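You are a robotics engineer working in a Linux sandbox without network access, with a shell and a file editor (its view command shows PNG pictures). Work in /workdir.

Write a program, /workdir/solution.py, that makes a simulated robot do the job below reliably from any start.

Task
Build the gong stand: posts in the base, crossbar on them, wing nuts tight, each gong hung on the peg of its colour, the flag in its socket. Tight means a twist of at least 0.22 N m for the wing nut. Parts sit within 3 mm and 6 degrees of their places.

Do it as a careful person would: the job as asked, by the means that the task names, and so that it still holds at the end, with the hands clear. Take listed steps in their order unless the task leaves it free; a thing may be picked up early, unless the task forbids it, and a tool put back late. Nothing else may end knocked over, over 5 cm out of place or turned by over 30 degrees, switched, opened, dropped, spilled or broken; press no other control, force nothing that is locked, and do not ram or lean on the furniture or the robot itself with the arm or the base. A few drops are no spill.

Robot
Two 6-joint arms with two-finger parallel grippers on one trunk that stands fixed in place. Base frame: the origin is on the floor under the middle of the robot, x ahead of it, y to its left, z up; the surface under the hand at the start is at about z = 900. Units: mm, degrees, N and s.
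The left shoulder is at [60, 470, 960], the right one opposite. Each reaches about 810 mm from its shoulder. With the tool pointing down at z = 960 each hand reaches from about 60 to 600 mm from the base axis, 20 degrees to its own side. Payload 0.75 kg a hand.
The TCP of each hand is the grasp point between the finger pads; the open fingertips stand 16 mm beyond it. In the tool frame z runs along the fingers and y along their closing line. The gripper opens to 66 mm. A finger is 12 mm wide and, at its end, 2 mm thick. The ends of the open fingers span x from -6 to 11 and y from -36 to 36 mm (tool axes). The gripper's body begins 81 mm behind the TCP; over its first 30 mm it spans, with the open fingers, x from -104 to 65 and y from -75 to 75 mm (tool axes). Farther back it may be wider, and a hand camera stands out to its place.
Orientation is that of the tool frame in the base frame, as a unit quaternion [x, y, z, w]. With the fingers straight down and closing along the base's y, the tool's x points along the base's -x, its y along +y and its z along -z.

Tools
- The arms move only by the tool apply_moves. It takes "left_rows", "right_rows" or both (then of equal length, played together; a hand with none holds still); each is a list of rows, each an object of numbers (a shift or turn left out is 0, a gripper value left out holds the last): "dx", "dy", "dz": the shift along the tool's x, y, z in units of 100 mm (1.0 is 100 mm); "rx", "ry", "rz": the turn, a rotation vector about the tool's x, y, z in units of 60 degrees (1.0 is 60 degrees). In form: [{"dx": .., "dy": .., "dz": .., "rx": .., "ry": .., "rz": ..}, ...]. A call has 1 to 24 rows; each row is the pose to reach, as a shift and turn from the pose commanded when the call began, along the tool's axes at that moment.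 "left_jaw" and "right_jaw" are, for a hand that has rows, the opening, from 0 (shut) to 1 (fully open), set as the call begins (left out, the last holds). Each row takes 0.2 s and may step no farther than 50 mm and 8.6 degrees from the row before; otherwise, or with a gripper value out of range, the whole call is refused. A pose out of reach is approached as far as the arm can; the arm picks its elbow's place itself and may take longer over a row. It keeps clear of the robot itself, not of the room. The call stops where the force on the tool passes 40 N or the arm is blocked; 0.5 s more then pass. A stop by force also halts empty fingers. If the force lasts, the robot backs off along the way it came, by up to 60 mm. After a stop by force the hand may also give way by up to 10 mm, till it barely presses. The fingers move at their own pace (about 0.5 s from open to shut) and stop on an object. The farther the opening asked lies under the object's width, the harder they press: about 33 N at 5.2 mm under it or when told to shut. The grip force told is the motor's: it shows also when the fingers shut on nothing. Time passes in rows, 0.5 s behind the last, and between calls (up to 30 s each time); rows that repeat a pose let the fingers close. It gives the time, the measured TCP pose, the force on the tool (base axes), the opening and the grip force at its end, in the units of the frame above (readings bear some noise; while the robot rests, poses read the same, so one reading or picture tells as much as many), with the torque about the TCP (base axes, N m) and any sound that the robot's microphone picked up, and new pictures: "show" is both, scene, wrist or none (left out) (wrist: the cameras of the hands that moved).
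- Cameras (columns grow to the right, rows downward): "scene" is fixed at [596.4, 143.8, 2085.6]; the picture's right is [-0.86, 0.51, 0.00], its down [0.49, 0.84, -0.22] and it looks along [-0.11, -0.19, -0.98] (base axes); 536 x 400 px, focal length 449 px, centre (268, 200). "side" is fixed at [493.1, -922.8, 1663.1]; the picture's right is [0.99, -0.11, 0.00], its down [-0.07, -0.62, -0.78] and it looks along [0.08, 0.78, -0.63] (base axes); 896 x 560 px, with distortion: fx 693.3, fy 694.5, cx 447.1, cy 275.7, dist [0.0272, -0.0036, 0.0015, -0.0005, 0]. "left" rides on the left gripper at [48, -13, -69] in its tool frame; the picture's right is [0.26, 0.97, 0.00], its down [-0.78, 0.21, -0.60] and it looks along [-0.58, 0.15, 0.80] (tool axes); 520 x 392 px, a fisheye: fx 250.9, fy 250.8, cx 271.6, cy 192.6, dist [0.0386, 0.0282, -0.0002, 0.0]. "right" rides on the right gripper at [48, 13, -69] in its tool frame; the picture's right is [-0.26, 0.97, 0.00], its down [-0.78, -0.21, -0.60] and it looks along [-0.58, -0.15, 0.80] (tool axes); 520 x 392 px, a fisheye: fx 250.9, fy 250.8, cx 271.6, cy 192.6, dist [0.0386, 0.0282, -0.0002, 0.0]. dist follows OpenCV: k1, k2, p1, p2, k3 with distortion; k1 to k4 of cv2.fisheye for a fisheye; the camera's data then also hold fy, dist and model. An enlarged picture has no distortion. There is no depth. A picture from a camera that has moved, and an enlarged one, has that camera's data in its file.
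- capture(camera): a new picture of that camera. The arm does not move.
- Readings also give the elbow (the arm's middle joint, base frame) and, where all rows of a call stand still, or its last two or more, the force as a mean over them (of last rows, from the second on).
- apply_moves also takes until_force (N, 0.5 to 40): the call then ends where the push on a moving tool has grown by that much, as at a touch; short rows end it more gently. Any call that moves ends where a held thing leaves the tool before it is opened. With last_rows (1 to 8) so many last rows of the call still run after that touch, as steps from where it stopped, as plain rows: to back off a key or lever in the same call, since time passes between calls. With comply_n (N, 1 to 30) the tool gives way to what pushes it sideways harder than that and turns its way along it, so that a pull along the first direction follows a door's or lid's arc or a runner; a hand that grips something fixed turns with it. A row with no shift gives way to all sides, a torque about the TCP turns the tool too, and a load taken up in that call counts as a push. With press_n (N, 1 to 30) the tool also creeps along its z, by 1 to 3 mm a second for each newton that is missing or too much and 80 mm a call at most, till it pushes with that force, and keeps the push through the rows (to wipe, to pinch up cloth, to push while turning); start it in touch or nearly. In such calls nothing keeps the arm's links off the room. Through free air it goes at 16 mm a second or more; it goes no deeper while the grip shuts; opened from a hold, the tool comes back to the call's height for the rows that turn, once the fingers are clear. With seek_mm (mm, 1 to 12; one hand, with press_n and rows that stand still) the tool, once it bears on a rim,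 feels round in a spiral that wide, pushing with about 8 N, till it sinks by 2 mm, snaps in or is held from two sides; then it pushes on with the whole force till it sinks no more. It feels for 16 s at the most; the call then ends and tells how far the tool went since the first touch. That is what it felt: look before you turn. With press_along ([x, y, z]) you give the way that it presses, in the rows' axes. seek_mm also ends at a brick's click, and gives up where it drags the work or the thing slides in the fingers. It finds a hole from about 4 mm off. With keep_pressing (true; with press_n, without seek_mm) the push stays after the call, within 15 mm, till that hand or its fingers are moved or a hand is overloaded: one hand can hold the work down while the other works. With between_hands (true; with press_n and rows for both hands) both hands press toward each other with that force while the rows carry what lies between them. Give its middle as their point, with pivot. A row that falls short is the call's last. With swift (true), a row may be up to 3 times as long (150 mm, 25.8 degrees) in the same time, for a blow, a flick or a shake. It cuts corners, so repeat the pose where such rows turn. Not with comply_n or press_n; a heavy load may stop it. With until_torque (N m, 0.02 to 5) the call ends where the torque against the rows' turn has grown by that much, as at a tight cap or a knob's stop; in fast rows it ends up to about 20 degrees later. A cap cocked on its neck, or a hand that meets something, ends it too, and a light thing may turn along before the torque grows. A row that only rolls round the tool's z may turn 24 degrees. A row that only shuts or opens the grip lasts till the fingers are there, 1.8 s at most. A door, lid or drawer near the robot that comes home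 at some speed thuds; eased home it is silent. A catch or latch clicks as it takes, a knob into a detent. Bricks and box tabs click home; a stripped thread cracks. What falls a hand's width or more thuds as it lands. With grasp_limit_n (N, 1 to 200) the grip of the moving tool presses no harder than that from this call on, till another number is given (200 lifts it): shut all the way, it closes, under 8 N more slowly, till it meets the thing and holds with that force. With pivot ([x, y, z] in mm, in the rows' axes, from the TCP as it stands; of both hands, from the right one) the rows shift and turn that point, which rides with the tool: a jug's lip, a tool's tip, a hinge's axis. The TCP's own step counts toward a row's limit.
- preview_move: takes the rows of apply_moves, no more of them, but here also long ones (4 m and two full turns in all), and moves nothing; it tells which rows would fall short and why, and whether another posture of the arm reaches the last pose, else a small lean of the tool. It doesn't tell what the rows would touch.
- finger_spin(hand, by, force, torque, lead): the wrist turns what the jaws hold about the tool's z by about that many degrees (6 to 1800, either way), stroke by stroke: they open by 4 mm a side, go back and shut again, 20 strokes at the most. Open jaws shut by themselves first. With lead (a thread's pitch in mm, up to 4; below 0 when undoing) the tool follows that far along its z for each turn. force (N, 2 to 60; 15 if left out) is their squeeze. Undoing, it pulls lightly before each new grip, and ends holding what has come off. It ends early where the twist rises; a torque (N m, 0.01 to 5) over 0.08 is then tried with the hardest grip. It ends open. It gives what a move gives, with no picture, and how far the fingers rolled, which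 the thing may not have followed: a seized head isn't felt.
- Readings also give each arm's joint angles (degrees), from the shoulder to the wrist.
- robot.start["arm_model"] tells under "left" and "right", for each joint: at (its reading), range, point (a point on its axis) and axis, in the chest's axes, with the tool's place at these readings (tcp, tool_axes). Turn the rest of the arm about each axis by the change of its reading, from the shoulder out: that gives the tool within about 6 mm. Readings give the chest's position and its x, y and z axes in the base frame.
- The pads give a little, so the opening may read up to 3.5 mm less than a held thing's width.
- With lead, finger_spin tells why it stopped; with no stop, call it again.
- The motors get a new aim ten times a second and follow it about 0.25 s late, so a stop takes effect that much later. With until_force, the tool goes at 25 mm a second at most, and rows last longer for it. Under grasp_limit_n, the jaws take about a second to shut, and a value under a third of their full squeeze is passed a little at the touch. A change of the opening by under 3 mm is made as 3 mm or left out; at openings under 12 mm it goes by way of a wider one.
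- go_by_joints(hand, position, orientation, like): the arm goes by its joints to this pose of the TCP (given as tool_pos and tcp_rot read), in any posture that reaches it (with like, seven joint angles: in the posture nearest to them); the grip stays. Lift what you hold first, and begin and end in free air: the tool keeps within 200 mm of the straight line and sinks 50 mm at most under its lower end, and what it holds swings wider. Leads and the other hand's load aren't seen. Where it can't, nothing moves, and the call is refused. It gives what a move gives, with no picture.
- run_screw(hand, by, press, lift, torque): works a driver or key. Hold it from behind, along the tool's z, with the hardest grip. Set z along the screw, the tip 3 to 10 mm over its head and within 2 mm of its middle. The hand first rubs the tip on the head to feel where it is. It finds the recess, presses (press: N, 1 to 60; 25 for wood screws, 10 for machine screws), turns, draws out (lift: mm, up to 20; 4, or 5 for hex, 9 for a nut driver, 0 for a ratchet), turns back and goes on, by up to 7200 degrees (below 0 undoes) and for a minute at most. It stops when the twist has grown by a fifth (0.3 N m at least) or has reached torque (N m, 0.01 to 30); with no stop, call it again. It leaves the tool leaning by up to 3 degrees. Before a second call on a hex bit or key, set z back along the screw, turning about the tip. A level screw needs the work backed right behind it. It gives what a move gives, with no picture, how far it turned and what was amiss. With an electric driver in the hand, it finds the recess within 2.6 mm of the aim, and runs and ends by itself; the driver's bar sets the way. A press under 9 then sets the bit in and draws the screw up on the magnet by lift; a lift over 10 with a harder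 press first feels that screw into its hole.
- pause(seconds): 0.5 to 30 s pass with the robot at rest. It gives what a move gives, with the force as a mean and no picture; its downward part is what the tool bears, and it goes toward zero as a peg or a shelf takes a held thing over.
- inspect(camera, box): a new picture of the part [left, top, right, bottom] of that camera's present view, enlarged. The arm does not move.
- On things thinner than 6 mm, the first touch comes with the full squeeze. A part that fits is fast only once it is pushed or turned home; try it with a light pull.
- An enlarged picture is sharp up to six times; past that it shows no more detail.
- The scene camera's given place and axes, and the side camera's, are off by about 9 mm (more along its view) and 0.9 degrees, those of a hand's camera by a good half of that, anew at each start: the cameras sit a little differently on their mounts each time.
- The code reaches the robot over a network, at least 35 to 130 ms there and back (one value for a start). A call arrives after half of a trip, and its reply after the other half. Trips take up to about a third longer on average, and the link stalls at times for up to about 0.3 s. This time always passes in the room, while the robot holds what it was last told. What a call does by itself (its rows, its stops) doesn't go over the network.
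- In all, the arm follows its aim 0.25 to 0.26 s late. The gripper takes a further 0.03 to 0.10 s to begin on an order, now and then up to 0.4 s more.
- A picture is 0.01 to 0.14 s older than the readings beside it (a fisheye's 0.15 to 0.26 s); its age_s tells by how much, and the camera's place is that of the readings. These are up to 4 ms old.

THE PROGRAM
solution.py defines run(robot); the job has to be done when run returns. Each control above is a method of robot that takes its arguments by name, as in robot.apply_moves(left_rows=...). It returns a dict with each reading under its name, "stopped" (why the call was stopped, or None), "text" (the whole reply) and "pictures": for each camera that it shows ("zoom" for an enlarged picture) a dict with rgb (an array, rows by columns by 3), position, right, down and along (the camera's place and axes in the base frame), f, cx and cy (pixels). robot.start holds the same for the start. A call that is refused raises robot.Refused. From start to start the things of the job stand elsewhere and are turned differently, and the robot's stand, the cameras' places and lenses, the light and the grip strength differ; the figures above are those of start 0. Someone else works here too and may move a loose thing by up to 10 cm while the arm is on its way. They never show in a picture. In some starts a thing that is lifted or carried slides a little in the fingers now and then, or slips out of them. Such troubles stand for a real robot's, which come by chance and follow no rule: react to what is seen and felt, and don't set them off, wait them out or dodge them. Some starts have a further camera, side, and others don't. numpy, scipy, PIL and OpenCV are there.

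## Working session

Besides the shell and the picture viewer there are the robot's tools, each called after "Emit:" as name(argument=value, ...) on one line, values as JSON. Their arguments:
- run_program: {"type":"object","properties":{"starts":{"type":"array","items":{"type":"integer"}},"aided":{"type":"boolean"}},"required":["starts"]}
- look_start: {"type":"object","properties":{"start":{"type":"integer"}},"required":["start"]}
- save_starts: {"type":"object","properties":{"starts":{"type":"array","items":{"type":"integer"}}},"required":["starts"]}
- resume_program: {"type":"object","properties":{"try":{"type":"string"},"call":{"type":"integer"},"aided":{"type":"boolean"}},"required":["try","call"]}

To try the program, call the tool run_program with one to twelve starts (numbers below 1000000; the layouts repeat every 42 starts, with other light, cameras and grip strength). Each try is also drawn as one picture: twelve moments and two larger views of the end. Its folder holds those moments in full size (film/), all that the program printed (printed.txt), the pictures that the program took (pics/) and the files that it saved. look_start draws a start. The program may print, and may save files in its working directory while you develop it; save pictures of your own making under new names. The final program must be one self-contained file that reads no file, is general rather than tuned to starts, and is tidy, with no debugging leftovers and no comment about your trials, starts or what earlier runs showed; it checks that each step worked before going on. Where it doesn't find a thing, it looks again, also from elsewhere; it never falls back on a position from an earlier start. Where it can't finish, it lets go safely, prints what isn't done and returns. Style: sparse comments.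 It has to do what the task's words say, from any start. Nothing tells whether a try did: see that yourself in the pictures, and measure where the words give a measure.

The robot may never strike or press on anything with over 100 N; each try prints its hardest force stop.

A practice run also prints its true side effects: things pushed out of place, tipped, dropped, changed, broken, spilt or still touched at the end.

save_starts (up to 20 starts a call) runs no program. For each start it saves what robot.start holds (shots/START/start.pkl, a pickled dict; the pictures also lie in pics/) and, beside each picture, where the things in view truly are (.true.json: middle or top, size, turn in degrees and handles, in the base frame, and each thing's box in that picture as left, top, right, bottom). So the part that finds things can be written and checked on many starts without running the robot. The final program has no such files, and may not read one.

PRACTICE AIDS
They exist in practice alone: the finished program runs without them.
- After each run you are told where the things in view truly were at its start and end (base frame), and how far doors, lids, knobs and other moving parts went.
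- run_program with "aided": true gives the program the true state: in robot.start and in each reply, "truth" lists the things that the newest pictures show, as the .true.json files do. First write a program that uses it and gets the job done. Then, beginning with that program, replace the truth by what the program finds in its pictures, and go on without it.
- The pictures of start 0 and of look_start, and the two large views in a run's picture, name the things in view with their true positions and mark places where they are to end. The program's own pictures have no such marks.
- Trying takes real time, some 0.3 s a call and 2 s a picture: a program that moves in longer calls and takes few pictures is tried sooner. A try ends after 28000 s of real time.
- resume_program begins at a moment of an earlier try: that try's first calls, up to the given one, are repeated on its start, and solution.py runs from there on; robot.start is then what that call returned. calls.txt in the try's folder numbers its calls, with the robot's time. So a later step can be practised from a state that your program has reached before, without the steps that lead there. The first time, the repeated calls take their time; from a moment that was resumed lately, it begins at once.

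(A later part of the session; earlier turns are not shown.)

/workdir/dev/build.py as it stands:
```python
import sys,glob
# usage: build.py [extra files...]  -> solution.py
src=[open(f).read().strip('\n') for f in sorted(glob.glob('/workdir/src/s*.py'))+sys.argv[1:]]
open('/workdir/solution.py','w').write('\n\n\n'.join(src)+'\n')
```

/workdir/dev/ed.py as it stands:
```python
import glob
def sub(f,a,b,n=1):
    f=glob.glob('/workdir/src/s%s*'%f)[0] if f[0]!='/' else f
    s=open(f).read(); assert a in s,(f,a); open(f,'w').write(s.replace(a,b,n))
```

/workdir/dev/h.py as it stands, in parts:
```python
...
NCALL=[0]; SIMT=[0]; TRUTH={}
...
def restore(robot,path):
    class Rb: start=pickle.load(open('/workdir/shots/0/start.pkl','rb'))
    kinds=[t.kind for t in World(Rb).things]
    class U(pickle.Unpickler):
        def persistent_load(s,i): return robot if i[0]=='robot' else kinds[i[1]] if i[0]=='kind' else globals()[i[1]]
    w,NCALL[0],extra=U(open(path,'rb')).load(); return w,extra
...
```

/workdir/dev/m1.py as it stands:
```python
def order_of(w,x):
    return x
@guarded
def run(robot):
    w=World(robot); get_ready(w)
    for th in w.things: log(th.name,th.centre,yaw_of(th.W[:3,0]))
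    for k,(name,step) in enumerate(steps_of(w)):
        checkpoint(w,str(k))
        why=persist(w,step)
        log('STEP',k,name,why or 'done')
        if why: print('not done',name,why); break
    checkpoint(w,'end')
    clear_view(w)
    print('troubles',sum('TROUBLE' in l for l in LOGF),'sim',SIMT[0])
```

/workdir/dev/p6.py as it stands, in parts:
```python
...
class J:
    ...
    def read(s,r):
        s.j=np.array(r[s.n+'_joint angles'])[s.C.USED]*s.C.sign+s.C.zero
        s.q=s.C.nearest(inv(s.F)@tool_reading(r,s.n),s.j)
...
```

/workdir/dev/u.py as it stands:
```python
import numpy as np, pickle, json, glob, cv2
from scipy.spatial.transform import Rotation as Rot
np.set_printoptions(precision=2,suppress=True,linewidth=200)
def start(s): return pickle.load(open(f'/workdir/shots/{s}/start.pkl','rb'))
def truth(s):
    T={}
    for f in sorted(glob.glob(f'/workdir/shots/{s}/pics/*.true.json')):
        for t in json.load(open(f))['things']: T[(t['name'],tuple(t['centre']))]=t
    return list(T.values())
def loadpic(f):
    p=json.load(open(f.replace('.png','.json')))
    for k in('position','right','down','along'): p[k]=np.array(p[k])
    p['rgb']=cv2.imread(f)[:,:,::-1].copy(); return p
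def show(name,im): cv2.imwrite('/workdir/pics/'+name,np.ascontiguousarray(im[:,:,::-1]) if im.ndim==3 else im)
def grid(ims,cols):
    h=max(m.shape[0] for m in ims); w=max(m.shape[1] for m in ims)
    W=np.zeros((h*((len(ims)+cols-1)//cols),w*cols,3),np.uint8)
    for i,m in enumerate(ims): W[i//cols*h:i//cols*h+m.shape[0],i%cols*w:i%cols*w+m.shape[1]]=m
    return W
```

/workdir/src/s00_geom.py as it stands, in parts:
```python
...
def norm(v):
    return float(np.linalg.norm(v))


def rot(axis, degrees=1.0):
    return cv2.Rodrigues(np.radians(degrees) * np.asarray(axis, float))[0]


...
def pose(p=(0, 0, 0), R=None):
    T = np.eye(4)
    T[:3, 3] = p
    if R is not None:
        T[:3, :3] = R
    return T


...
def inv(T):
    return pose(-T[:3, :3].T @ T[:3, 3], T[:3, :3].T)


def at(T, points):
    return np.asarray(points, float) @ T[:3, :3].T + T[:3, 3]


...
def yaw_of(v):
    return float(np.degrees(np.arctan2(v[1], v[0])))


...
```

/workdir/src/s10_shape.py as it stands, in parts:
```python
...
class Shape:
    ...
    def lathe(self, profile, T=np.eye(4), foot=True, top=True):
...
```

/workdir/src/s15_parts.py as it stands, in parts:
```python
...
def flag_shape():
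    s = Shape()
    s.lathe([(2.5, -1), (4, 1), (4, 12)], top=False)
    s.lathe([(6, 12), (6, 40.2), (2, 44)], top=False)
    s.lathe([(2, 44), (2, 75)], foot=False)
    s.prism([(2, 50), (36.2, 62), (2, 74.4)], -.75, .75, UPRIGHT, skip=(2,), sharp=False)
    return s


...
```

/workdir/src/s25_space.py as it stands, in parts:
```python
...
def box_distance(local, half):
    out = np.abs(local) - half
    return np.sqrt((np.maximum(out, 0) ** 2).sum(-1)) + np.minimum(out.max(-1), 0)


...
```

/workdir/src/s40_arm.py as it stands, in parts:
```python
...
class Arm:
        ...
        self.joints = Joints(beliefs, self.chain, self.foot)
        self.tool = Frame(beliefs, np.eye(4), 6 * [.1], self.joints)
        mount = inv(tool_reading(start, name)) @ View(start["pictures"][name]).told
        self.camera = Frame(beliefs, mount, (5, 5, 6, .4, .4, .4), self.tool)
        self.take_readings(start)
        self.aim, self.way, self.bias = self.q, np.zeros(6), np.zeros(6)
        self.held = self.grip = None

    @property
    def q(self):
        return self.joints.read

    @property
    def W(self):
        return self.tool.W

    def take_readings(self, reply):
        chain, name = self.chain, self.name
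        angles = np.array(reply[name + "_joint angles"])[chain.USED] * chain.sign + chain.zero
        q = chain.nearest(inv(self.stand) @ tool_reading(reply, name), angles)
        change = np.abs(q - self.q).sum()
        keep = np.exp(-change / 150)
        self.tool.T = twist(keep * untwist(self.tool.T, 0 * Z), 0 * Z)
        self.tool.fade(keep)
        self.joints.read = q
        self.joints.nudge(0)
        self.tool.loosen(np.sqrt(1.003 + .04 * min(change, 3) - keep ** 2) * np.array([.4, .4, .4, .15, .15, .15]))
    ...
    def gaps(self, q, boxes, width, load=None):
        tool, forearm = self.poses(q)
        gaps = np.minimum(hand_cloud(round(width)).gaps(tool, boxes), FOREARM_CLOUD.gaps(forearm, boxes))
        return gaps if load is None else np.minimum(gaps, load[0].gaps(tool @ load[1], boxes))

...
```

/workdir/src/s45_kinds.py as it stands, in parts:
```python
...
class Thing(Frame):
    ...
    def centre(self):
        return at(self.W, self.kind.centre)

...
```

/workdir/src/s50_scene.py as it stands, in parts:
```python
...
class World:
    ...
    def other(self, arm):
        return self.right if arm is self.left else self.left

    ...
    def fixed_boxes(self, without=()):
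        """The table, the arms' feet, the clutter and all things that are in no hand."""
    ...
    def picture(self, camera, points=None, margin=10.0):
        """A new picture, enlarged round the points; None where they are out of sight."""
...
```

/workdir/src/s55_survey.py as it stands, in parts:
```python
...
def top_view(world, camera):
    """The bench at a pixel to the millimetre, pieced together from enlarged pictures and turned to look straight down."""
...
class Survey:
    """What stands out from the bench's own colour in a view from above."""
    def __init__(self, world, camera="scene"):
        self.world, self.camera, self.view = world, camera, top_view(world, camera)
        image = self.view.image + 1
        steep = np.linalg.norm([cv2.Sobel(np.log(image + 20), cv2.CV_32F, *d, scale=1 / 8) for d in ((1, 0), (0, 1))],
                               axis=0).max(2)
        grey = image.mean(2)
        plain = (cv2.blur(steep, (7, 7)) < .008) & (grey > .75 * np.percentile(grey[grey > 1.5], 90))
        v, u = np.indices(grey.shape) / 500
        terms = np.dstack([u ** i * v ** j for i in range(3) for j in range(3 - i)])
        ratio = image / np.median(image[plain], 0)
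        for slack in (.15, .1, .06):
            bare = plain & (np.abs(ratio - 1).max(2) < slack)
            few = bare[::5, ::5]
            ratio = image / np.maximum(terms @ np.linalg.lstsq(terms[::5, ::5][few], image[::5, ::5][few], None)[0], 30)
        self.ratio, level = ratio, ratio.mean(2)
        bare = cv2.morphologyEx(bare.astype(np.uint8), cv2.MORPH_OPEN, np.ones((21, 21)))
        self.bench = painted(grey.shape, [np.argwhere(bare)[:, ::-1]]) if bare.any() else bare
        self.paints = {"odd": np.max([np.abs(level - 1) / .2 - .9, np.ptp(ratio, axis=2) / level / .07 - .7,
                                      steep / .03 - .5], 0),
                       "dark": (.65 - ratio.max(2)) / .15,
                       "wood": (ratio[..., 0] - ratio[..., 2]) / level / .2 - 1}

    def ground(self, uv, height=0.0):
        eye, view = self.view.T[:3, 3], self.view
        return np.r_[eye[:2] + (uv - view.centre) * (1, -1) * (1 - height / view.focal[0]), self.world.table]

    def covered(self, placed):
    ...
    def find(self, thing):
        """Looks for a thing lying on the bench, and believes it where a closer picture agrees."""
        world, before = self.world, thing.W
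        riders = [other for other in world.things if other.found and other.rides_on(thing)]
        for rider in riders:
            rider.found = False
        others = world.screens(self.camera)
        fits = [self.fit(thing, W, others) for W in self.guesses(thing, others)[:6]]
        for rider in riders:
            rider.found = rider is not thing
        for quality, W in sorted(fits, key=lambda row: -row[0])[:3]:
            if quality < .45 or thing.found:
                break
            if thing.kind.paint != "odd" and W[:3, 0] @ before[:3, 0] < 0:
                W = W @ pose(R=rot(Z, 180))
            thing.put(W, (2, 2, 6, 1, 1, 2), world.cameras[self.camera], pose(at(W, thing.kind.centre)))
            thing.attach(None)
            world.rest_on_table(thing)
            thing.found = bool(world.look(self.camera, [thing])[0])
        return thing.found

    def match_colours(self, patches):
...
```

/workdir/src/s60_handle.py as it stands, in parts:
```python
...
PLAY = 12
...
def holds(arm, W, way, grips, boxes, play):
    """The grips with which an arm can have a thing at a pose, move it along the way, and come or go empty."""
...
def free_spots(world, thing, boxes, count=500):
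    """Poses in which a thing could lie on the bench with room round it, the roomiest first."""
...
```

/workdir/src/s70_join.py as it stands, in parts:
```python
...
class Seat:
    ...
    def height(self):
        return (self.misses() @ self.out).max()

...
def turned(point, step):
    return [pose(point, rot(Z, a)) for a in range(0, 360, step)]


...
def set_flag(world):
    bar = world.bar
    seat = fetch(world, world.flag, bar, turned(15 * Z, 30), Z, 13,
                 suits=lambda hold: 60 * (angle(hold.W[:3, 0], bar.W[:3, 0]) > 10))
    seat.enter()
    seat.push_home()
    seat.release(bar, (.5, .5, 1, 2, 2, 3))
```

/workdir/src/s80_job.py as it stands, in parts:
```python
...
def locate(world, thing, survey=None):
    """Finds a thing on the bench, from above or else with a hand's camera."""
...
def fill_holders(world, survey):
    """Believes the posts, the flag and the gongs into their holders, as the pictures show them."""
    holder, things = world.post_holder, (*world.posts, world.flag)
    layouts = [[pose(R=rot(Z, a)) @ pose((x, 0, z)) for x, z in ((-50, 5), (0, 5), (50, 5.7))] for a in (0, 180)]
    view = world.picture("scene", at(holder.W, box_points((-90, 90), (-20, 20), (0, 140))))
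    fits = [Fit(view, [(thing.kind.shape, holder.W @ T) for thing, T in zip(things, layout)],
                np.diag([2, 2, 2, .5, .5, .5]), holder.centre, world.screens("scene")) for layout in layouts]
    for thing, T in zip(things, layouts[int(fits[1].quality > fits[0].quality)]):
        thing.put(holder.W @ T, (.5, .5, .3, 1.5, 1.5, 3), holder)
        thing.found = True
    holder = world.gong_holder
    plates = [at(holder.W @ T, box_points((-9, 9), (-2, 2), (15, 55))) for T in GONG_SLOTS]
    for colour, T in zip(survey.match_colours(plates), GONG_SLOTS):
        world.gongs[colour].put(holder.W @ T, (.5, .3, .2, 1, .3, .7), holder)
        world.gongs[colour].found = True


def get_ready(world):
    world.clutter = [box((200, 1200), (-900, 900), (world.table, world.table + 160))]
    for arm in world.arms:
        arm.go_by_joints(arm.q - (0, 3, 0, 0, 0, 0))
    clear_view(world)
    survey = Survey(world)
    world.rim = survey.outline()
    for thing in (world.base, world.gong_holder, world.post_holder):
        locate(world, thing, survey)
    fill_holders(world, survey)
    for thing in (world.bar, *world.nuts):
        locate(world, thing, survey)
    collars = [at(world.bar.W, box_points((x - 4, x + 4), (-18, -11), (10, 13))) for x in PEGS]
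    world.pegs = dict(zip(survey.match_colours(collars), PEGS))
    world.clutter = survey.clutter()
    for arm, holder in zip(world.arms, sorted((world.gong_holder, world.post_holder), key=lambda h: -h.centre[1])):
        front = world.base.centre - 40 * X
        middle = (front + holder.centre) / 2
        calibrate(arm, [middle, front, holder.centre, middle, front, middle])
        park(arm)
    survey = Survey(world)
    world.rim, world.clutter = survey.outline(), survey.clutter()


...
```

```bash
cd /workdir/dev; python3 - <<'EOF'
from ed import *
sub('15','s.lathe([(2.5, -1), (4, 1), (4, 12)], top=False)','s.lathe([(2.5, 0), (4, 2), (4, 14)], top=False)')
sub('15','s.lathe([(6, 12), (6, 40.2)','s.lathe([(6, 14), (6, 40.2)')
sub('70','turned(15 * Z, 30), Z, 13,','turned(14 * Z, 30), Z, 13.5,')
sub('80','[pose(R=rot(Z, a)) @ pose((x, 0, z)) for x, z in ((-50, 5), (0, 5), (50, 5.7))]','[pose(R=rot(Z, a)) @ pose((x, 0, 5)) for x in (-50, 0, 50)]')
EOF
python3 build.py h.py m1.py
```

```text
(no output)
```

Emit:
run_program(starts=[0])

```text
start 0: the program ran to its end; ended at 435 s after 282 calls; force stops 0; side effects: none; picture: runs/024_start0/film.png
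truly, at the start (base frame, mm): gong stand base middle [459.0, -84.0, 917.0], turned -94.0 degrees; square post middle [431.0, -331.0, 974.0], turned -71.0 degrees; square post middle [447.0, -378.0, 974.0], turned -71.0 degrees; white gong middle [376.0, 212.0, 942.0], turned -69.0 degrees; yellow gong middle [467.0, 184.0, 940.0], turned -69.0 degrees; orange gong middle [426.0, 293.0, 938.0], turned -69.0 degrees; red gong middle [355.0, 266.0, 936.0], turned -69.0 degrees; green gong middle [447.0, 238.0, 935.0], turned -69.0 degrees; blue gong middle [396.0, 157.0, 933.0], turned -69.0 degrees; crossbar middle [347.0, -89.0, 914.0], turned -81.0 degrees; wind flag middle [469.0, -441.0, 942.0], turned -71.0 degrees; wing nut middle [362.0, -395.0, 908.0], turned -79.0 degrees; wing nut middle [331.0, -284.0, 908.0], turned 41.0 degrees; slotted gong holder middle [411.0, 225.0, 908.0], turned -69.0 degrees; post holder middle [447.0, -378.0, 912.0], turned -71.0 degrees; wax tin lid middle [575.0, -220.0, 919.0], turned -90.0 degrees
truly, at the end (base frame, mm): gong stand base middle [459.0, -84.0, 917.0], turned -94.0 degrees; square post middle [470.0, 51.0, 977.0], turned 86.0 degrees; square post middle [448.0, -218.0, 977.0], turned -4.0 degrees; white gong middle [376.0, 212.0, 942.0], turned -69.0 degrees; yellow gong middle [467.0, 184.0, 940.0], turned -69.0 degrees; orange gong middle [426.0, 293.0, 938.0], turned -69.0 degrees; red gong middle [355.0, 266.0, 936.0], turned -69.0 degrees; green gong middle [447.0, 238.0, 935.0], turned -69.0 degrees; blue gong middle [396.0, 157.0, 933.0], turned -69.0 degrees; crossbar middle [446.0, -82.0, 1034.0], turned -95.0 degrees; wind flag middle [468.0, -442.0, 942.0], turned -71.0 degrees; wing nut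 middle [362.0, -395.0, 908.0], turned -79.0 degrees; wing nut middle [313.0, -201.0, 908.0], turned 45.0 degrees; post holder middle [446.0, -379.0, 912.0], turned -71.0 degrees; empty rifle magazine middle [575.0, 585.0, 927.0], turned -78.0 degrees; hex key middle [575.0, 480.0, 902.0], turned -70.0 degrees
truly, parts that move: top store unit drawer slides from 0 (shut) to 475 (open) mm: 0 at the start, 0 to 0 on the way, 0 at the end
not done a wing nut on its stud no grip brings the wing nut to its place
troubles 6 sim 429.0
calls 282 real 433
```

```bash
cd /workdir/runs/024_start0; grep -v '   fit' log.txt | cut -c1-220; grep '   fit' log.txt | tail -12
```

```text
[19 18/21] locate 3.1s  base 
[21 18/24] locate 2.2s  gong holder 
[22 18/26] locate 2.0s  post holder 
[24 18/31] locate 4.4s  crossbar 
[25 18/34] locate 3.4s  wing nut 
[42 61/76] locate 41.3s  wing nut 
[62 122/117] calibrate 41.5s left 
[82 177/158] calibrate 32.4s right 
[97 193/175] base [460.71 -85.42 917.03] -94.35
[97 193/175] crossbar [348.61 -90.35 913.23] -81.31
[97 193/175] flag [ 470.76 -441.22  942.56] -70.72
[97 193/175] gong holder [412.16 223.86 907.76] -69.37
[97 193/175] post holder [ 449.3  -379.87  912.04] -70.72
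[97 193/175] post [ 432.78 -332.66  974.02] -70.72
[97 193/175] post [ 449.29 -379.85  974.04] -70.72
[97 193/175] wing nut [ 332.96 -285.39  908.06] 41.58
[97 193/175] wing nut [ 331.5  -286.96  908.77] 39.79
[97 193/175] white gong [447.72 237.26 942.26] -69.37
[97 193/175] yellow gong [468.16 182.97 940.27] -69.37
[97 193/175] orange gong [427.29 291.54 938.25] -69.37
[97 193/175] red gong [356.16 264.76 936.26] -69.37
[97 193/175] green gong [376.59 210.48 934.76] -69.37
[97 193/175] blue gong [397.03 156.2  933.27] -69.37
[97 193/175] CHECKPOINT 0 call 97
[97 193/177] plan 1.8s post ('right', 3.9, array([ 0.9,  0. , -0.5]), array([-10.,   0.,  66.])) ('right', 3.7, array([ 0.9,  0. , -0.5]), array([-10.,   0.,  66.]))
[106 214/189] closed right post 15.2 16
[108 216/194] plan 1.7s post ('right', 0.0, array([ 0.9,  0. , -0.5]), array([-10.,  -0.,  65.])) ('right', 3.2, array([ 0.9,  0. , -0.5]), array([-10.,  -0.,  65.]))
[114 240/214] seat watch  [ 1.4 -1.6 38.5] [-1.2 -1.2 -0.3]
[119 244/219] seat hover (32, 1.5) [-0.3 -0.3 31.8] [-3.3 -2.8 -1.4]
[128 251/228] seat hover (28.5,) [-0.2  0.5 28.3] [ 2.5  1.5 -1. ]
[131 253/231] seat touched  [ 0.8  2.4 24.9] [ 0.9 -0.4  3.2]
[139 262/239] seat hover (28.5,) [ 0.1  0.1 29.9] [-1.7 -1.2 -0.3]
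[143 266/245] seat touched  [-0.8  0.4 20.3] [-0.8 -0.7  0.2]
[147 270/250] seat touched  [-0.4  1.4  0.1] [-0.5  1.2  0.7]
[152 275/256] seat release  [-0.2  1.3 -0.1] [ 3.5  2.3 -0.7]
[152 275/256] STEP 0 a post in the base done
[152 275/256] CHECKPOINT 1 call 152
[152 275/257] plan 0.9s post ('right', 3.0, array([ 0.7,  0. , -0.7]), array([-10.,   0.,  68.])) ('right', 2.6, array([ 0.7,  0. , -0.7]), array([-10.,   0.,  68.]))
[160 292/270] closed right post 15.2 16
[162 294/274] plan 0.8s post ('right', 0.0, array([ 0.7, -0. , -0.7]), array([-9.,  0., 68.])) ('right', 2.6, array([ 0.7, -0. , -0.7]), array([-9.,  0., 68.]))
[165 304/282] seat watch  [-0.5 -2.1 42. ] [ 0.9  1.1 -1.5]
[168 306/286] seat hover (32, 1.5) [-0.3 -0.6 32.8] [-0.2  0.1 -0.7]
[179 315/296] seat hover (28.5,) [ 0.5 -1.1 29.3] [-0.7 -1.9  0. ]
[182 317/300] seat touched  [ 2.9  1.4 24.7] [-1.1 -0.9  4.5]
[191 327/308] seat hover (28.5,) [ 1.6  0.5 29.6] [ 2.5  1.5 -0.3]
[195 331/315] seat touched  [ 0.3  0.8 24. ] [-3.3 -3.5  2.9]
[204 341/324] seat hover (28.5,) [-0.2 -0.4 27.8] [ 0.5  0.4 -1.7]
[208 345/330] seat touched  [-0.  -0.6 19.4] [ 0.2 -1.7 -1.8]
[212 348/335] seat touched  [ 0.3  0.2 -0.5] [ 0.4 -1.1  2.4]
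[217 353/341] seat release  [-0.4  0.6 -0.1] [ 2.2  1.1 -0.4]
[217 353/341] STEP 1 a post in the base done
[217 353/341] CHECKPOINT 2 call 217
[217 353/341] plan 0.1s crossbar ('right', 9.1, array([-0.5,  0. , -0.9]), array([10.,  0., 21.])) ('right', 4.1, array([-0.5,  0. , -0.9]), array([10.,  0., 21.]))
[226 369/352] closed right crossbar 17.6 18
[228 371/355] plan 0.0s crossbar ('right', 0.0, array([-0.5, -0. , -0.9]), array([11.,  0., 21.])) ('right', 2.7, array([-0.5, -0. , -0.9]), array([11.,  0., 21.]))
[232 387/369] seat watch  [ 0.2 -1.  33.8  0.1 -0.9 37.9] [-2.8 -2.2 -4.4]
[238 390/375] seat hover (32, 1.5) [ 0.3 -0.3 26.9  0.4 -0.3 29. ] [ 2.7  2.3 -2.2]
[244 393/380] seat hover (28.5,) [-0.1 -0.4 28.3 -0.1 -0.4 28.7] [ 3.3  2.1 -1.1]
[249 395/386] seat touched  [-0.7  0.5 17.5  0.3  0.5 17.4] [ 3.8  3.  -2.8]
[254 397/392] seat touched  [-0.9  1.1  1.   0.6  1.   0.1] [ 3.5  1.8 -1.8]
[262 403/400] seat release  [-0.3  0.4  1.1 -0.3  0.4 -0.9] [ 0.1  0.6 -2. ]
[262 403/400] STEP 2 the crossbar on the posts done
[262 403/400] CHECKPOINT 3 call 262
[262 403/401] plan 1.0s wing nut ('right', 7.5, array([ 0., -1., -0.]), array([ 0., 10., 22.])) ('right', 5.3, array([ 0., -1., -0.]), array([ 0., 10., 22.]))
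[266 415/407] TROUBLE Lost the wing nut is not where it was thought to be reach_for<pick<bring<fetch<start_nut
[282 429/428] locate 13.4s  wing nut
[282 429/428] refind 20.9s  wing nut
[282 429/429] TROUBLE Trouble no grip brings the wing nut to its place plan<g<bring<fetch<start_nut
[282 429/430] TROUBLE Trouble no grip brings the wing nut to its place plan<g<bring<fetch<start_nut
[282 429/431] TROUBLE Trouble no grip brings the wing nut to its place plan<g<bring<fetch<start_nut
[282 429/432] TROUBLE Trouble no grip brings the wing nut to its place plan<g<bring<fetch<start_nut
[282 429/433] TROUBLE Trouble no grip brings the wing nut to its place plan<g<bring<fetch<start_nut
[282 429/433] STEP 3 a wing nut on its stud no grip brings the wing nut to its place
[282 429/433] CHECKPOINT end call 282
[252 397/390]   fit scene post q 0.72 sup 15 [-0.6  0.6  0.  -0.  -0.2  0. ] sd [1.1 2.3 1.5 2.1 2.  2.2]
[252 397/390]   fit scene crossbar q 0.73 sup 140 [ 0.2 -0.  -0.8  0.1 -0.6 -0.1] sd [1.1 1.1 1.5 1.  1.2 1. ]
[253 397/391]   fit left post q 0.81 sup 42 [ 0.   0.3  2.7  0.3  1.8 -0.1] sd [1.3 1.3 1.1 2.  1.9 2.2]
[253 397/391]   fit left crossbar q 0.64 sup 85 [ 0.3  0.1 -0.4 -0.   0.1 -0.2] sd [1.1 1.1 1.2 1.1 1.2 1. ]
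[258 403/396]   fit right post q 0.79 sup 21 [-0.7  0.  -0.3 -0.2 -0.7  0.1] sd [2.3 1.6 1.4 1.4 2.3 1.6]
[258 403/396]   fit right crossbar q 0.70 sup 116 [-0.2 -1.4  0.2  0.4 -0.7 -0. ] sd [1.9 1.4 2.1 1.6 1.7 1.6]
[259 403/397]   fit scene post q 0.75 sup 24 [ 1.4  0.6 -0.2 -0.2 -0.3 -0.3] sd [1.1 1.4 1.5 1.1 1.1 1.5]
[259 403/397]   fit scene crossbar q 0.72 sup 139 [-0.4  0.1 -0.7 -0.2 -0.2  0.2] sd [1.  1.2 1.5 1.1 1.3 1. ]
[260 403/399]   fit left post q 0.82 sup 77 [-1.  -0.2  0.6  0.4  0.4  0.1] sd [1.1 1.1 1.1 1.1 1.1 1.4]
[260 403/399]   fit left crossbar q 0.69 sup 110 [-1.4  0.9 -0.2 -0.1  0.6  0.4] sd [1.1 1.1 1.1 1.1 1.3 1. ]
[266 415/407]   fit right wing_nut q 0.02 sup 0 [ 0.3  0.6 -0.1  0.1  0.1  0.8] sd [2.2 2.2 2.8 3.4 3.4 3.3]
[282 429/428]   fit scene wing_nut q 0.74 sup 59 [-0.  -0.2 -0.  -0.8 -0.5 -1.2] sd [2.6 2.6 1.4 1.6 1.5 2.6]
```

```bash
cd /workdir/dev; cat > off.py <<'EOF'
from lib import *
import os; os.makedirs('/tmp/off',exist_ok=True); os.chdir('/tmp/off')
exec(open('/workdir/dev/h.py').read())
def ck(run,tag): return restore(None,glob.glob('/workdir/runs/%s*/ck_%s.pkl'%(run,tag))[0])[0]
def log(*a): print(*[np.round(x,2) if isinstance(x,(np.ndarray,float)) else x for x in a])
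EOF
python3 - <<'EOF'
exec(open('off.py').read())
w=ck('024','end')
for n in w.nuts: print(n.centre,n.found,n.W[:3,:3].round(2))
n=sorted(w.nuts,key=lambda n:-n.centre[1])[0]
boxes=w.fixed_boxes([n])
for a in w.arms:
    print(a.name,[(round(h.cost),h.grip.T[:3,2].round(1)) for h in holds(a,n.W,35*Z,n.kind.grips,boxes,PLAY)])
for B,h in boxes:
    d=box_distance(at(inv(B),n.centre),h)
    if d<80: print(d,B[:3,3],h)
EOF
ls /workdir/runs/024_start0/pics | head -30
```

```text
[ 363.75 -396.57  908.51] True [[ 0.2  -0.   -0.98]
 [-0.98  0.01 -0.2 ]
 [ 0.01  1.   -0.  ]]
[ 330.88 -286.13  908.79] True [[ 0.77  0.    0.64]
 [ 0.64 -0.02 -0.77]
 [ 0.01  1.   -0.02]]
left []
right [(10, array([ 0. , -0.9,  0.5])), (12, array([ 0. , -0.9,  0.5])), (10, array([ 0. , -0.9,  0.5])), (11, array([ 0. , -0.9,  0.5])), (8, array([ 0. , -1. ,  0.3])), (13, array([ 0. , -1. ,  0.3])), (8, array([ 0. , -1. ,  0.3])), (13, array([ 0. , -1. ,  0.3])), (6, array([ 0., -1., -0.])), (6, array([ 0., -1., -0.])), (8, array([ 0. , -1. , -0.3])), (12, array([ 0. , -1. , -0.3])), (8, array([ 0. , -1. , -0.3])), (12, array([ 0. , -1. , -0.3]))]
8.7939106215224 [500.   0. 650.] [1000. 1500.  250.]
77.54486737500196 [ 448.2  -379.89  911.99] [75.  22.5 12. ]
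000_left.json
000_left.png
000_right.json
000_right.png
000_scene.json
000_scene.png
000_side.json
000_side.png
009_scene.json
009_scene.png
010_zoom.json
010_zoom.png
011_zoom.json
011_zoom.png
012_zoom.json
012_zoom.png
013_zoom.json
013_zoom.png
014_zoom.json
014_zoom.png
015_zoom.json
015_zoom.png
016_zoom.json
016_zoom.png
017_zoom.json
017_zoom.png
018_zoom.json
018_zoom.png
019_zoom.json
019_zoom.png
```

```bash
cd /workdir/dev; python3 - <<'EOF'
exec(open('off.py').read())
w=ck('024','end')
n=w.nuts[0]; post=w.posts[0]
boxes=w.fixed_boxes([n])
for a in w.arms:
    print(a.name,sorted({(round(h.cost),)+tuple(h.grip.T[:3,2].round(1).tolist()) for h in holds(a,n.W,35*Z,n.kind.grips,boxes,PLAY)}))
    print(' last',sorted({tuple(h.grip.T[:3,2].round(1).tolist()) for g in turned(132*Z,15) for h in holds(a,post.W@g,23*Z,n.kind.grips,boxes,6)}))
for B,h in boxes:
    d=box_distance(at(inv(B),n.centre),h)
    if d<80: print(d,B[:3,3],h)
print(len(free_spots(w,n,boxes)))
import glob
ps=[loadpic(f) for f in sorted(glob.glob('/workdir/runs/024_start0/pics/0[012]*.png'))[4:]]
class Rb:
    start=start(0)
    def capture(s,**k): return dict(pictures=dict(scene=ps.pop(0)))
    def inspect(s,**k): return dict(pictures=dict(zoom=ps.pop(0)))
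w=World(Rb()); v=top_view(w,'scene'); show('m.png',v.rgb[200:1150,:500])
pickle.dump(dict(rgb=v.rgb,f=v.focal[0],position=v.T[:3,3],cx=v.centre[0]+.5,cy=v.centre[1]+.5,right=X,down=-Y,along=-Z),open('/workdir/runs/024_start0/top.pkl','wb'))
EOF
```

```text
left []
 last [(0.0, -1.0, -0.3), (0.0, -1.0, -0.0), (0.0, -1.0, 0.3), (0.0, -0.9, -0.5), (0.0, -0.7, -0.7), (0.0, -0.5, -0.9), (0.0, 0.5, -0.9), (0.0, 0.7, -0.7), (0.0, 0.9, -0.5), (0.0, 1.0, -0.3), (0.0, 1.0, -0.0), (0.0, 1.0, 0.3)]
right []
 last [(0.0, -1.0, -0.3), (0.0, -1.0, -0.0), (0.0, -0.9, -0.5), (0.0, -0.7, -0.7), (0.0, 0.7, -0.7), (0.0, 0.9, -0.5), (0.0, 1.0, -0.3), (0.0, 1.0, -0.0)]
8.507387267585955 [500.   0. 650.] [1000. 1500.  250.]
13.073225122982365 [ 362.5 -380.   931. ] [13.5  3.5 31. ]
-8.507387267585955 [ 364.  -395.5  931. ] [16. 12. 31.]
10.926774877017635 [ 365. -415.  931.] [12.   7.5 31. ]
62.727654548869566 [ 448.2  -379.89  911.99] [75.  22.5 12. ]
145
```

View /workdir/pics/m.png

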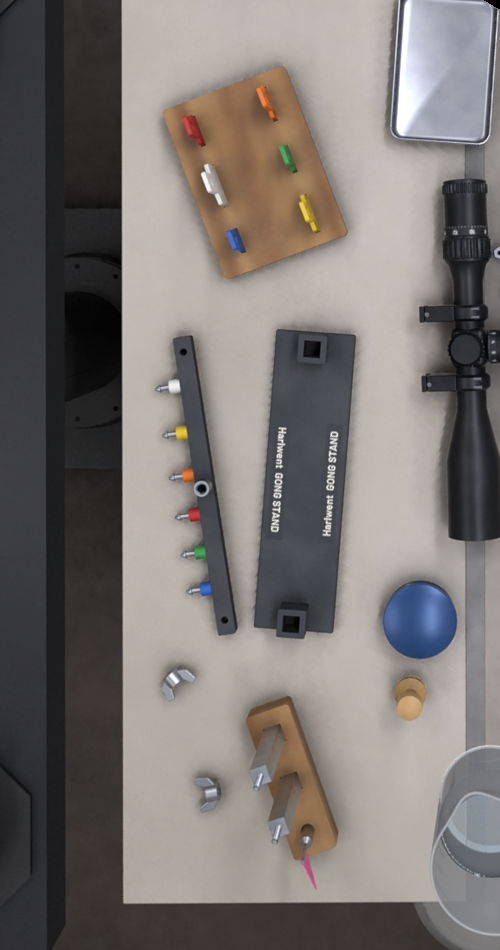

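```bash
cd /workdir/dev; head -24 ../runs/024_start0/log.txt | cut -c1-200; python3 b2.py '../runs/024*/top.pkl'
```

```text
[19 18/21]   fit scene base q 0.93 sup 267 [-0.1 -0.2 -1.3  0.7  0.2  0. ] sd [2.7 2.6 6.7 1.2 1.2 2.6]
[19 18/21] locate 3.1s  base 
[20 18/23]   fit scene gong_holder q 0.53 sup 75 [ 1.  -7.7  0.2 -0.5  0.4 -0.1] sd [2.6 2.6 3.8 1.1 1.1 2.6]
[21 18/24]   fit scene gong_holder q 0.82 sup 118 [ 3.3 -5.2 -0.9 -1.8  0.8  0. ] sd [2.6 2.6 3.3 1.1 1.1 2.6]
[21 18/24] locate 2.2s  gong holder 
[22 18/26]   fit scene post_holder q 0.77 sup 115 [ 5.7  2.2 -4.9  0.1  0.3  0.1] sd [2.7 2.6 2.6 1.  1.1 2.6]
[22 18/26] locate 2.0s  post holder 
[24 18/31]   fit scene crossbar q 0.84 sup 412 [10.4 -1.5 -0.9 -0.4  0.3  0.1] sd [2.6 2.6 1.8 1.  1.1 2.6]
[24 18/31] locate 4.4s  crossbar 
[25 18/34]   fit scene wing_nut q 0.71 sup 56 [ 9.4 -4.2 -0.6  0.9 -0.6  0.7] sd [2.6 2.6 2.  1.5 1.6 2.6]
[25 18/34] locate 3.4s  wing nut 
[26 18/38]   fit scene wing_nut q 0.29 sup 11 [ 6.5 -0.  -0.8 -0.2 -0.3  0.1] sd [2.6 2.6 1.9 1.5 1.5 2.6]
[27 18/39]   fit scene wing_nut q 0.35 sup 27 [ 7.7 -0.7 -0.9  0.3  0.1  0. ] sd [2.6 2.6 2.  1.6 1.5 2.6]
[28 18/39]   fit scene wing_nut q 0.32 sup 15 [ 6.9 -3.4 -0.1  0.5  0.  -1.1] sd [2.6 2.6 1.9 1.5 1.6 2.6]
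[33 41/52]   fit right wing_nut q 0.36 sup 18 [ 0.7 -0.4 -0.8  0.3  1.  -2.3] sd [2.6 2.6 7.1 1.6 1.6 2.6]
[34 41/53]   fit right wing_nut q 0.30 sup 23 [ 0.5  0.2  0.7 -0.2 -1.2  1.6] sd [2.7 2.6 5.4 1.6 1.6 2.6]
[35 41/54]   fit right wing_nut q 0.31 sup 23 [ 2.1 -0.2 -0.1  0.1 -1.8  1.5] sd [2.7 2.7 4.4 1.6 1.6 2.6]
[42 61/76]   fit right wing_nut q 0.65 sup 44 [-4.5  2.9 -7.6  1.8 -0.3  1.9] sd [2.6 2.6 5.3 1.6 1.6 2.6]
[42 61/76] locate 41.3s  wing nut 
[44 69/79]   fit left fingers q 0.85 sup 54 [-3.3  3.6 -2.1  0.1  0.1 -0.3] sd [6.4 6.2 7.1 0.5 0.5 0.5]
[45 69/80]   fit left crossbar q 0.87 sup 65 [ -1.2   0.4 -17.5   2.3  -1.9  -0.4] sd [31.4 22.6 23.3  3.4  4.   3.6]
[45 69/80]   fit left gong_holder q 0.84 sup 94 [-0.7  1.3  4.1  0.2 -1.5  0. ] sd [2.7 3.9 6.6 1.3 2.1 1.2]
[47 74/84]   fit left fingers q 0.93 sup 59 [-0.   0.1  0.   0.1 -0.   0. ] sd [0.6 0.5 0.6 0.3 0.4 0.4]
[48 74/86]   fit left base q 0.95 sup 187 [-9.  -4.6 -0.4 -0.4 -0.4 -1.1] sd [11.7  8.3  7.6  1.8  1.3  1.8]
0 ok 0.93/0.93 1s | ok 0.86/0.60 2s | ok 0.81/0.81 1s | ok 0.79/0.79 1s | ok 0.70/0.69 2s | ok 0.69/0.46 2s
   ['white', 'yellow', 'orange', 'red', 'green', 'blue'] ['red', 'orange', 'white', 'green', 'blue', 'yellow']
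```

```bash
cd /workdir/dev; python3 - <<'EOF'
from ed import *
sub('55','''        self.world, self.camera, self.view = world, camera, top_view(world, camera)
        image = self.view.image + 1
''','''        self.world, self.camera, self.picture = world, camera, top_view(world, camera)
        self.mount = inv(world.cameras[camera].W) @ self.picture.T
        image = self.picture.image + 1
''')
sub('55','''    def ground(self, uv, height=0.0):
        eye, view = self.view.T[:3, 3], self.view
        return np.r_[eye[:2] + (uv - view.centre) * (1, -1) * (1 - height / view.focal[0]), self.world.table]
''','''    @property
    def view(self):
        self.picture.T = self.world.cameras[self.camera].W @ self.mount
        return self.picture

    def ground(self, uv, height=0.0):
        """The spot on the bench under what a pixel shows at that height."""
        view, table = self.view, self.world.table
        eye, ray = view.T[:3, 3], view.T[:3, :3] @ np.r_[(uv - view.centre) / view.focal, 1]
        return np.r_[(eye + ray * (table + height - eye[2]) / ray[2])[:2], table]
''')
sub('55','''            if quality < .45 or thing.found:
                break
''','''            twins = [other for other in world.things if other.found and other.kind is thing.kind]
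            if quality < .45 or thing.found or any(norm(at(W, thing.kind.centre) - twin.centre) < 14 for twin in twins):
                continue
''')
sub('55','''        return thing.found
''','''        if thing.found:
            world.clutter = [b for b in world.clutter if b[1].max() > 35 or thing.kind.cloud.gaps(thing.W, [b])[0] > 0]
        return thing.found
''')
sub('80','''    for thing in (world.bar, *world.nuts):
        locate(world, thing, survey)
''','''    locate(world, world.bar, survey)
''')
sub('80','''    survey = Survey(world)
    world.rim, world.clutter''','''    for nut in world.nuts:
        locate(world, nut, survey)
    world.rim, world.clutter''')
s=open('h.py').read()
s+='''
_tv=top_view
def top_view(w,c):
    v=_tv(w,c); cv2.imwrite('top%04d.jpg'%NCALL[0],v.rgb[:,:,::-1]); pickle.dump(dict(rgb=v.rgb,f=v.focal[0],position=v.T[:3,3],cx=v.centre[0]+.5,cy=v.centre[1]+.5,right=X,down=-Y,along=-Z),open('top%04d.pkl'%NCALL[0],'wb')); return v
'''
open('h.py','w').write(s)
s=open('m1.py').read().replace("for th in w.things: log(th.name,th.centre,yaw_of(th.W[:3,0]))","log(*[(th.name,th.centre[:2].round().tolist()) for th in w.things],w.pegs)")
open('m1.py','w').write(s)
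EOF
python3 build.py h.py m1.py; python3 b2.py '../runs/024*/top.pkl'
```

```text
0 ok 0.93/0.93 1s | ok 0.86/0.60 3s | ok 0.81/0.81 1s | ok 0.79/0.79 1s | ok 0.70/0.69 2s | ok 0.69/0.46 2s
   ['white', 'yellow', 'orange', 'red', 'green', 'blue'] ['red', 'orange', 'white', 'green', 'blue', 'yellow']
```

Emit:
run_program(starts=[0,1,4])

```text
start 0: the program ran to its end; ended at 1022 s after 672 calls; force stops 0; side effects: none; picture: runs/025_start0/film.png
truly, at the start (base frame, mm): gong stand base middle [459.0, -84.0, 917.0], turned -94.0 degrees; square post middle [431.0, -331.0, 974.0], turned -71.0 degrees; square post middle [447.0, -378.0, 974.0], turned -71.0 degrees; white gong middle [376.0, 212.0, 942.0], turned -69.0 degrees; yellow gong middle [467.0, 184.0, 940.0], turned -69.0 degrees; orange gong middle [426.0, 293.0, 938.0], turned -69.0 degrees; red gong middle [355.0, 266.0, 936.0], turned -69.0 degrees; green gong middle [447.0, 238.0, 935.0], turned -69.0 degrees; blue gong middle [396.0, 157.0, 933.0], turned -69.0 degrees; crossbar middle [347.0, -89.0, 914.0], turned -81.0 degrees; wind flag middle [469.0, -441.0, 942.0], turned -71.0 degrees; wing nut middle [362.0, -395.0, 908.0], turned -79.0 degrees; wing nut middle [331.0, -284.0, 908.0], turned 41.0 degrees; slotted gong holder middle [411.0, 225.0, 908.0], turned -69.0 degrees; post holder middle [447.0, -378.0, 912.0], turned -71.0 degrees; wax tin lid middle [575.0, -220.0, 919.0], turned -90.0 degrees
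truly, at the end (base frame, mm): gong stand base middle [369.0, 79.0, 917.0], turned -92.0 degrees; square post middle [374.0, 214.0, 977.0], turned 86.0 degrees; square post middle [363.0, -56.0, 977.0], turned -2.0 degrees; white gong middle [394.0, 317.0, 942.0], turned -93.0 degrees; yellow gong middle [463.0, 256.0, 940.0], turned -93.0 degrees; orange gong middle [472.0, 372.0, 939.0], turned -93.0 degrees; red gong middle [393.0, 375.0, 936.0], turned -93.0 degrees; green gong middle [469.0, 314.0, 935.0], turned -93.0 degrees; blue gong middle [388.0, 260.0, 933.0], turned -93.0 degrees; crossbar middle [356.0, 79.0, 1034.0], turned -92.0 degrees; wind flag middle [469.0, -441.0, 942.0], turned -71.0 degrees; wing nut middle [363.0, -56.0, 1051.0], turned 163.0 degrees; wing nut middle [374.0, 214.0, 1045.0], turned 45.0 degrees; post holder middle [447.0, -378.0, 912.0], turned -71.0 degrees; empty rifle magazine middle [575.0, 585.0, 927.0], turned -78.0 degrees; slotted gong holder middle [429.0, 317.0, 908.0], turned -93.0 degrees
truly, parts that move: kitchen scale tare button slides from 0 (shut) to 2 (open) mm: -0 at the start, -0 to -0 on the way, -0 at the end; top store unit drawer slides from 0 (shut) to 475 (open) mm: 0 at the start, 0 to 0 on the way, 0 at the end
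not done a wing nut tight the wing nut is nowhere to be seen
troubles 6 sim 1021.6
calls 672 real 1067

start 1: the program ran to its end; ended at 583 s after 292 calls; force stops 0; side effects: none; picture: runs/025_start1/film.png
truly, at the start (base frame, mm): gong stand base middle [411.0, -41.0, 917.0], turned -95.0 degrees; square post middle [458.0, -310.0, 974.0], turned -105.0 degrees; square post middle [445.0, -358.0, 974.0], turned -105.0 degrees; white gong middle [304.0, 236.0, 942.0], turned -91.0 degrees; yellow gong middle [379.0, 177.0, 940.0], turned -91.0 degrees; orange gong middle [382.0, 292.0, 938.0], turned -91.0 degrees; red gong middle [306.0, 294.0, 936.0], turned -91.0 degrees; green gong middle [380.0, 235.0, 935.0], turned -91.0 degrees; blue gong middle [303.0, 179.0, 933.0], turned -91.0 degrees; crossbar middle [290.0, -39.0, 914.0], turned -87.0 degrees; wind flag middle [428.0, -423.0, 942.0], turned -105.0 degrees; wing nut middle [315.0, -316.0, 908.0], turned 150.0 degrees; wing nut middle [340.0, -406.0, 908.0], turned -143.0 degrees; slotted gong holder middle [342.0, 236.0, 908.0], turned -91.0 degrees; wax tin lid middle [525.0, -170.0, 919.0], turned -90.0 degrees; paste wax tin middle [525.0, -170.0, 910.0], turned -90.0 degrees
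truly, at the end (base frame, mm): gong stand base middle [411.0, -41.0, 917.0], turned -95.0 degrees; square post middle [423.0, 94.0, 977.0], turned -5.0 degrees; square post middle [399.0, -175.0, 977.0], turned -95.0 degrees; white gong middle [304.0, 236.0, 942.0], turned -91.0 degrees; yellow gong middle [379.0, 177.0, 940.0], turned -91.0 degrees; orange gong middle [382.0, 292.0, 938.0], turned -91.0 degrees; red gong middle [306.0, 294.0, 936.0], turned -91.0 degrees; green gong middle [380.0, 235.0, 935.0], turned -91.0 degrees; blue gong middle [303.0, 179.0, 933.0], turned -91.0 degrees; crossbar middle [408.0, 8.0, 926.0], turned -65.0 degrees; wind flag middle [427.0, -423.0, 942.0], turned -105.0 degrees; wing nut middle [315.0, -316.0, 908.0], turned 150.0 degrees; wing nut middle [340.0, -406.0, 908.0], turned -143.0 degrees; empty rifle magazine middle [525.0, 635.0, 927.0], turned -78.0 degrees; hex key middle [525.0, 530.0, 902.0], turned -70.0 degrees; post holder middle [443.0, -359.0, 912.0], turned -105.0 degrees
not done the crossbar on the posts the crossbar is nowhere to be seen
troubles 6 sim 582.6
calls 292 real 605

start 4: the program ran to its end; ended at 520 s after 318 calls; force stops 0; side effects: none; picture: runs/025_start4/film.png
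truly, at the start (base frame, mm): gong stand base middle [553.0, 44.0, 917.0], turned -81.0 degrees; square post middle [520.0, -178.0, 974.0], turned -67.0 degrees; square post middle [540.0, -224.0, 974.0], turned -67.0 degrees; white gong middle [451.0, 367.0, 942.0], turned -74.0 degrees; yellow gong middle [540.0, 332.0, 940.0], turned -74.0 degrees; orange gong middle [508.0, 444.0, 938.0], turned -74.0 degrees; red gong middle [435.0, 423.0, 936.0], turned -74.0 degrees; green gong middle [524.0, 388.0, 935.0], turned -74.0 degrees; blue gong middle [467.0, 311.0, 933.0], turned -74.0 degrees; crossbar middle [452.0, 60.0, 914.0], turned -90.0 degrees; wind flag middle [566.0, -285.0, 942.0], turned -67.0 degrees; wing nut middle [415.0, -258.0, 908.0], turned -129.0 degrees; wing nut middle [434.0, -126.0, 908.0], turned 23.0 degrees; slotted gong holder middle [488.0, 378.0, 908.0], turned -74.0 degrees; post holder middle [540.0, -224.0, 912.0], turned -67.0 degrees
truly, at the end (base frame, mm): gong stand base middle [553.0, 44.0, 917.0], turned -81.0 degrees; square post middle [532.0, 177.0, 977.0], turned 99.0 degrees; square post middle [573.0, -90.0, 977.0], turned -81.0 degrees; white gong middle [451.0, 367.0, 942.0], turned -74.0 degrees; yellow gong middle [540.0, 332.0, 940.0], turned -74.0 degrees; orange gong middle [508.0, 444.0, 938.0], turned -74.0 degrees; red gong middle [435.0, 423.0, 936.0], turned -74.0 degrees; green gong middle [524.0, 388.0, 935.0], turned -74.0 degrees; blue gong middle [467.0, 311.0, 933.0], turned -74.0 degrees; crossbar middle [539.0, 41.0, 1034.0], turned -81.0 degrees; wind flag middle [563.0, -285.0, 942.0], turned -65.0 degrees; wing nut middle [415.0, -258.0, 908.0], turned -129.0 degrees; wing nut middle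 [448.0, 34.0, 908.0], turned -72.0 degrees; slotted gong holder middle [488.0, 378.0, 908.0], turned -74.0 degrees; hex key middle [675.0, 630.0, 902.0], turned -70.0 degrees
truly, parts that move: top store unit drawer slides from 0 (shut) to 475 (open) mm: 0 at the start, 0 to 0 on the way, 0 at the end
not done a wing nut on its stud no grip brings the wing nut to its place
troubles 6 sim 519.5
calls 318 real 487
```

```bash
cd /workdir/runs/025_start0; sed -n '/CHECKPOINT 3/,$p' log.txt | grep -v '   fit' | cut -c1-200; tail -3 moves.txt | cut -c1-200
```

```text
[212 359/329] CHECKPOINT 3 call 212
[212 359/330] plan 1.0s wing nut ('right', 8.3, array([ 0. , -1. , -0.3]), array([ 0., 11., 16.])) ('right', 3.1, array([ 0. , -1. , -0.3]), array([ 0., 11., 16.]))
[222 377/341] closed right wing nut 34.3 35
[224 379/345] plan 1.0s wing nut ('right', 0.0, array([ 0. , -1. , -0.2]), array([-0., 11., 16.])) ('right', 3.5, array([ 0. , -1. , -0.2]), array([-0., 11., 16.]))
[231 407/373] seat watch  [-0.5  0.2 19.2] [-0.8 -3.1 -0.1]
[234 409/377] seat hover (12, 1.5) [-1.1  0.3 12.3] [-0.3  0.4  1.9]
[241 414/385] seat hover (8.5,) [0.2 0.1 9.4] [ 1.   2.6 -0.2]
[244 416/389] seat touched  [-0.1 -0.1  2. ] [-2.1 -1.4  2. ]
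[248 420/394] seat release  [-0.1 -0.1  1.4] [ 1.5  3.3 -0.6]
[248 420/394] STEP 3 a wing nut on its stud done
[248 420/394] CHECKPOINT 4 call 248
[248 420/394] plan 0.4s wing nut ('right', 6.6, array([ 0., -1., -0.]), array([ 0., 10., 14.])) ('right', 3.4, array([ 0., -1., -0.]), array([ 0., 10., 14.]))
[256 437/406] closed right wing nut 34.3 35
[258 439/409] plan 0.5s wing nut ('right', 0.0, array([-0., -1.,  0.]), array([-0.,  9., 14.])) ('right', 2.8, array([-0., -1.,  0.]), array([-0.,  9., 14.]))
[263 455/426] seat watch  [-0.3 -0.5 20.8] [-0.5 -0.5 -1.1]
[266 456/430] seat hover (12, 1.5) [-0.7 -0.3 10.9] [0.  0.2 0.4]
[269 458/433] seat hover (8.5,) [-0.2  0.1  7.8] [ 0.6 -0.5  1.7]
[272 459/437] seat touched  [-0.1  0.1  0.1] [-0.5  0.5  3. ]
[276 463/442] seat release  [-0.1  0.2 -0. ] [ 2.4  0.6 -0.8]
[276 463/442] STEP 4 a wing nut on its stud done
[276 463/442] CHECKPOINT 5 call 276
[286 477/454] closed left post 15.2 16
[293 484/464] draw_near 22.4s left post
[362 593/563] STOP apply_moves stopped in row 3 (left hand): the held thing left the tool; the commanded pose is now the measured one
[434 698/681] STOP apply_moves stopped in row 3 (left hand): the held thing left the tool; the commanded pose is now the measured one
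[447 715/703] STOP apply_moves stopped in row 2 (left hand): the held thing left the tool; the commanded pose is now the measured one
[448 717/705] STOP apply_moves stopped in row 1 (left hand): the held thing left the tool; the commanded pose is now the measured one
[464 735/732] TROUBLE Lost the wing nut is not where it was thought to be see<tighten
[483 751/756] locate 11.0s  base
[486 761/760] refind 27.8s  wing nut
[505 785/784] STOP apply_moves stopped in row 3 (left hand): the held thing left the tool; the commanded pose is now the measured one
[519 802/813] TROUBLE Lost the wing nut is not where it was thought to be see<tighten
[526 817/825] refind 11.4s  wing nut
[549 846/863] TROUBLE Lost the wing nut is not where it was thought to be see<tighten
[558 860/878] refind 14.6s  wing nut
[580 889/914] TROUBLE Lost the wing nut is not where it was thought to be see<tighten
[588 904/926] refind 12.6s  wing nut
[610 930/962] TROUBLE Lost the wing nut is not where it was thought to be see<tighten
[628 939/981] locate 10.4s  base
[670 1010/1060] TROUBLE Trouble the wing nut is nowhere to be seen locate<g<refind<g
[670 1010/1060] STEP 5 a wing nut tight the wing nut is nowhere to be seen
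[670 1010/1060] CHECKPOINT end call 670
669 -1 14.819 16.631 55.482 -7.1 98.29 152.774 15.121 17.031 56.372 -7.098 98.319 152.299 -2.1 -1.6 -1.3 0.02 -0.01 0.01 -1.0 1.0 -1.0 -1.0 -1.0 1.0 0.038 0.095 0.047 0.051 0.011 0.211 44.3
671 1 24.323 -13.826 96.104 0.774 94.733 -0.483 26.072 -13.645 96.082 -0.536 94.862 1.045 2.1 -1.0 2.2 0.02 -0.04 -0.01 1.0 -1.0 1.0 -1.0 1.0 1.0 -0.877 1.023 0.465 0.874 -0.362 -0.633 49.9
672 -1 -25.232 -14.852 95.694 0.186 94.943 0.118 -24.931 -14.296 96.105 0.032 94.797 0.492 0.4 0.3 0.7 0.04 0.01 -0.01 -1.0 -1.0 1.0 1.0 -1.0 -1.0 -0.032 -0.003 0.055 0.086 0.048 0.268 44.3
```

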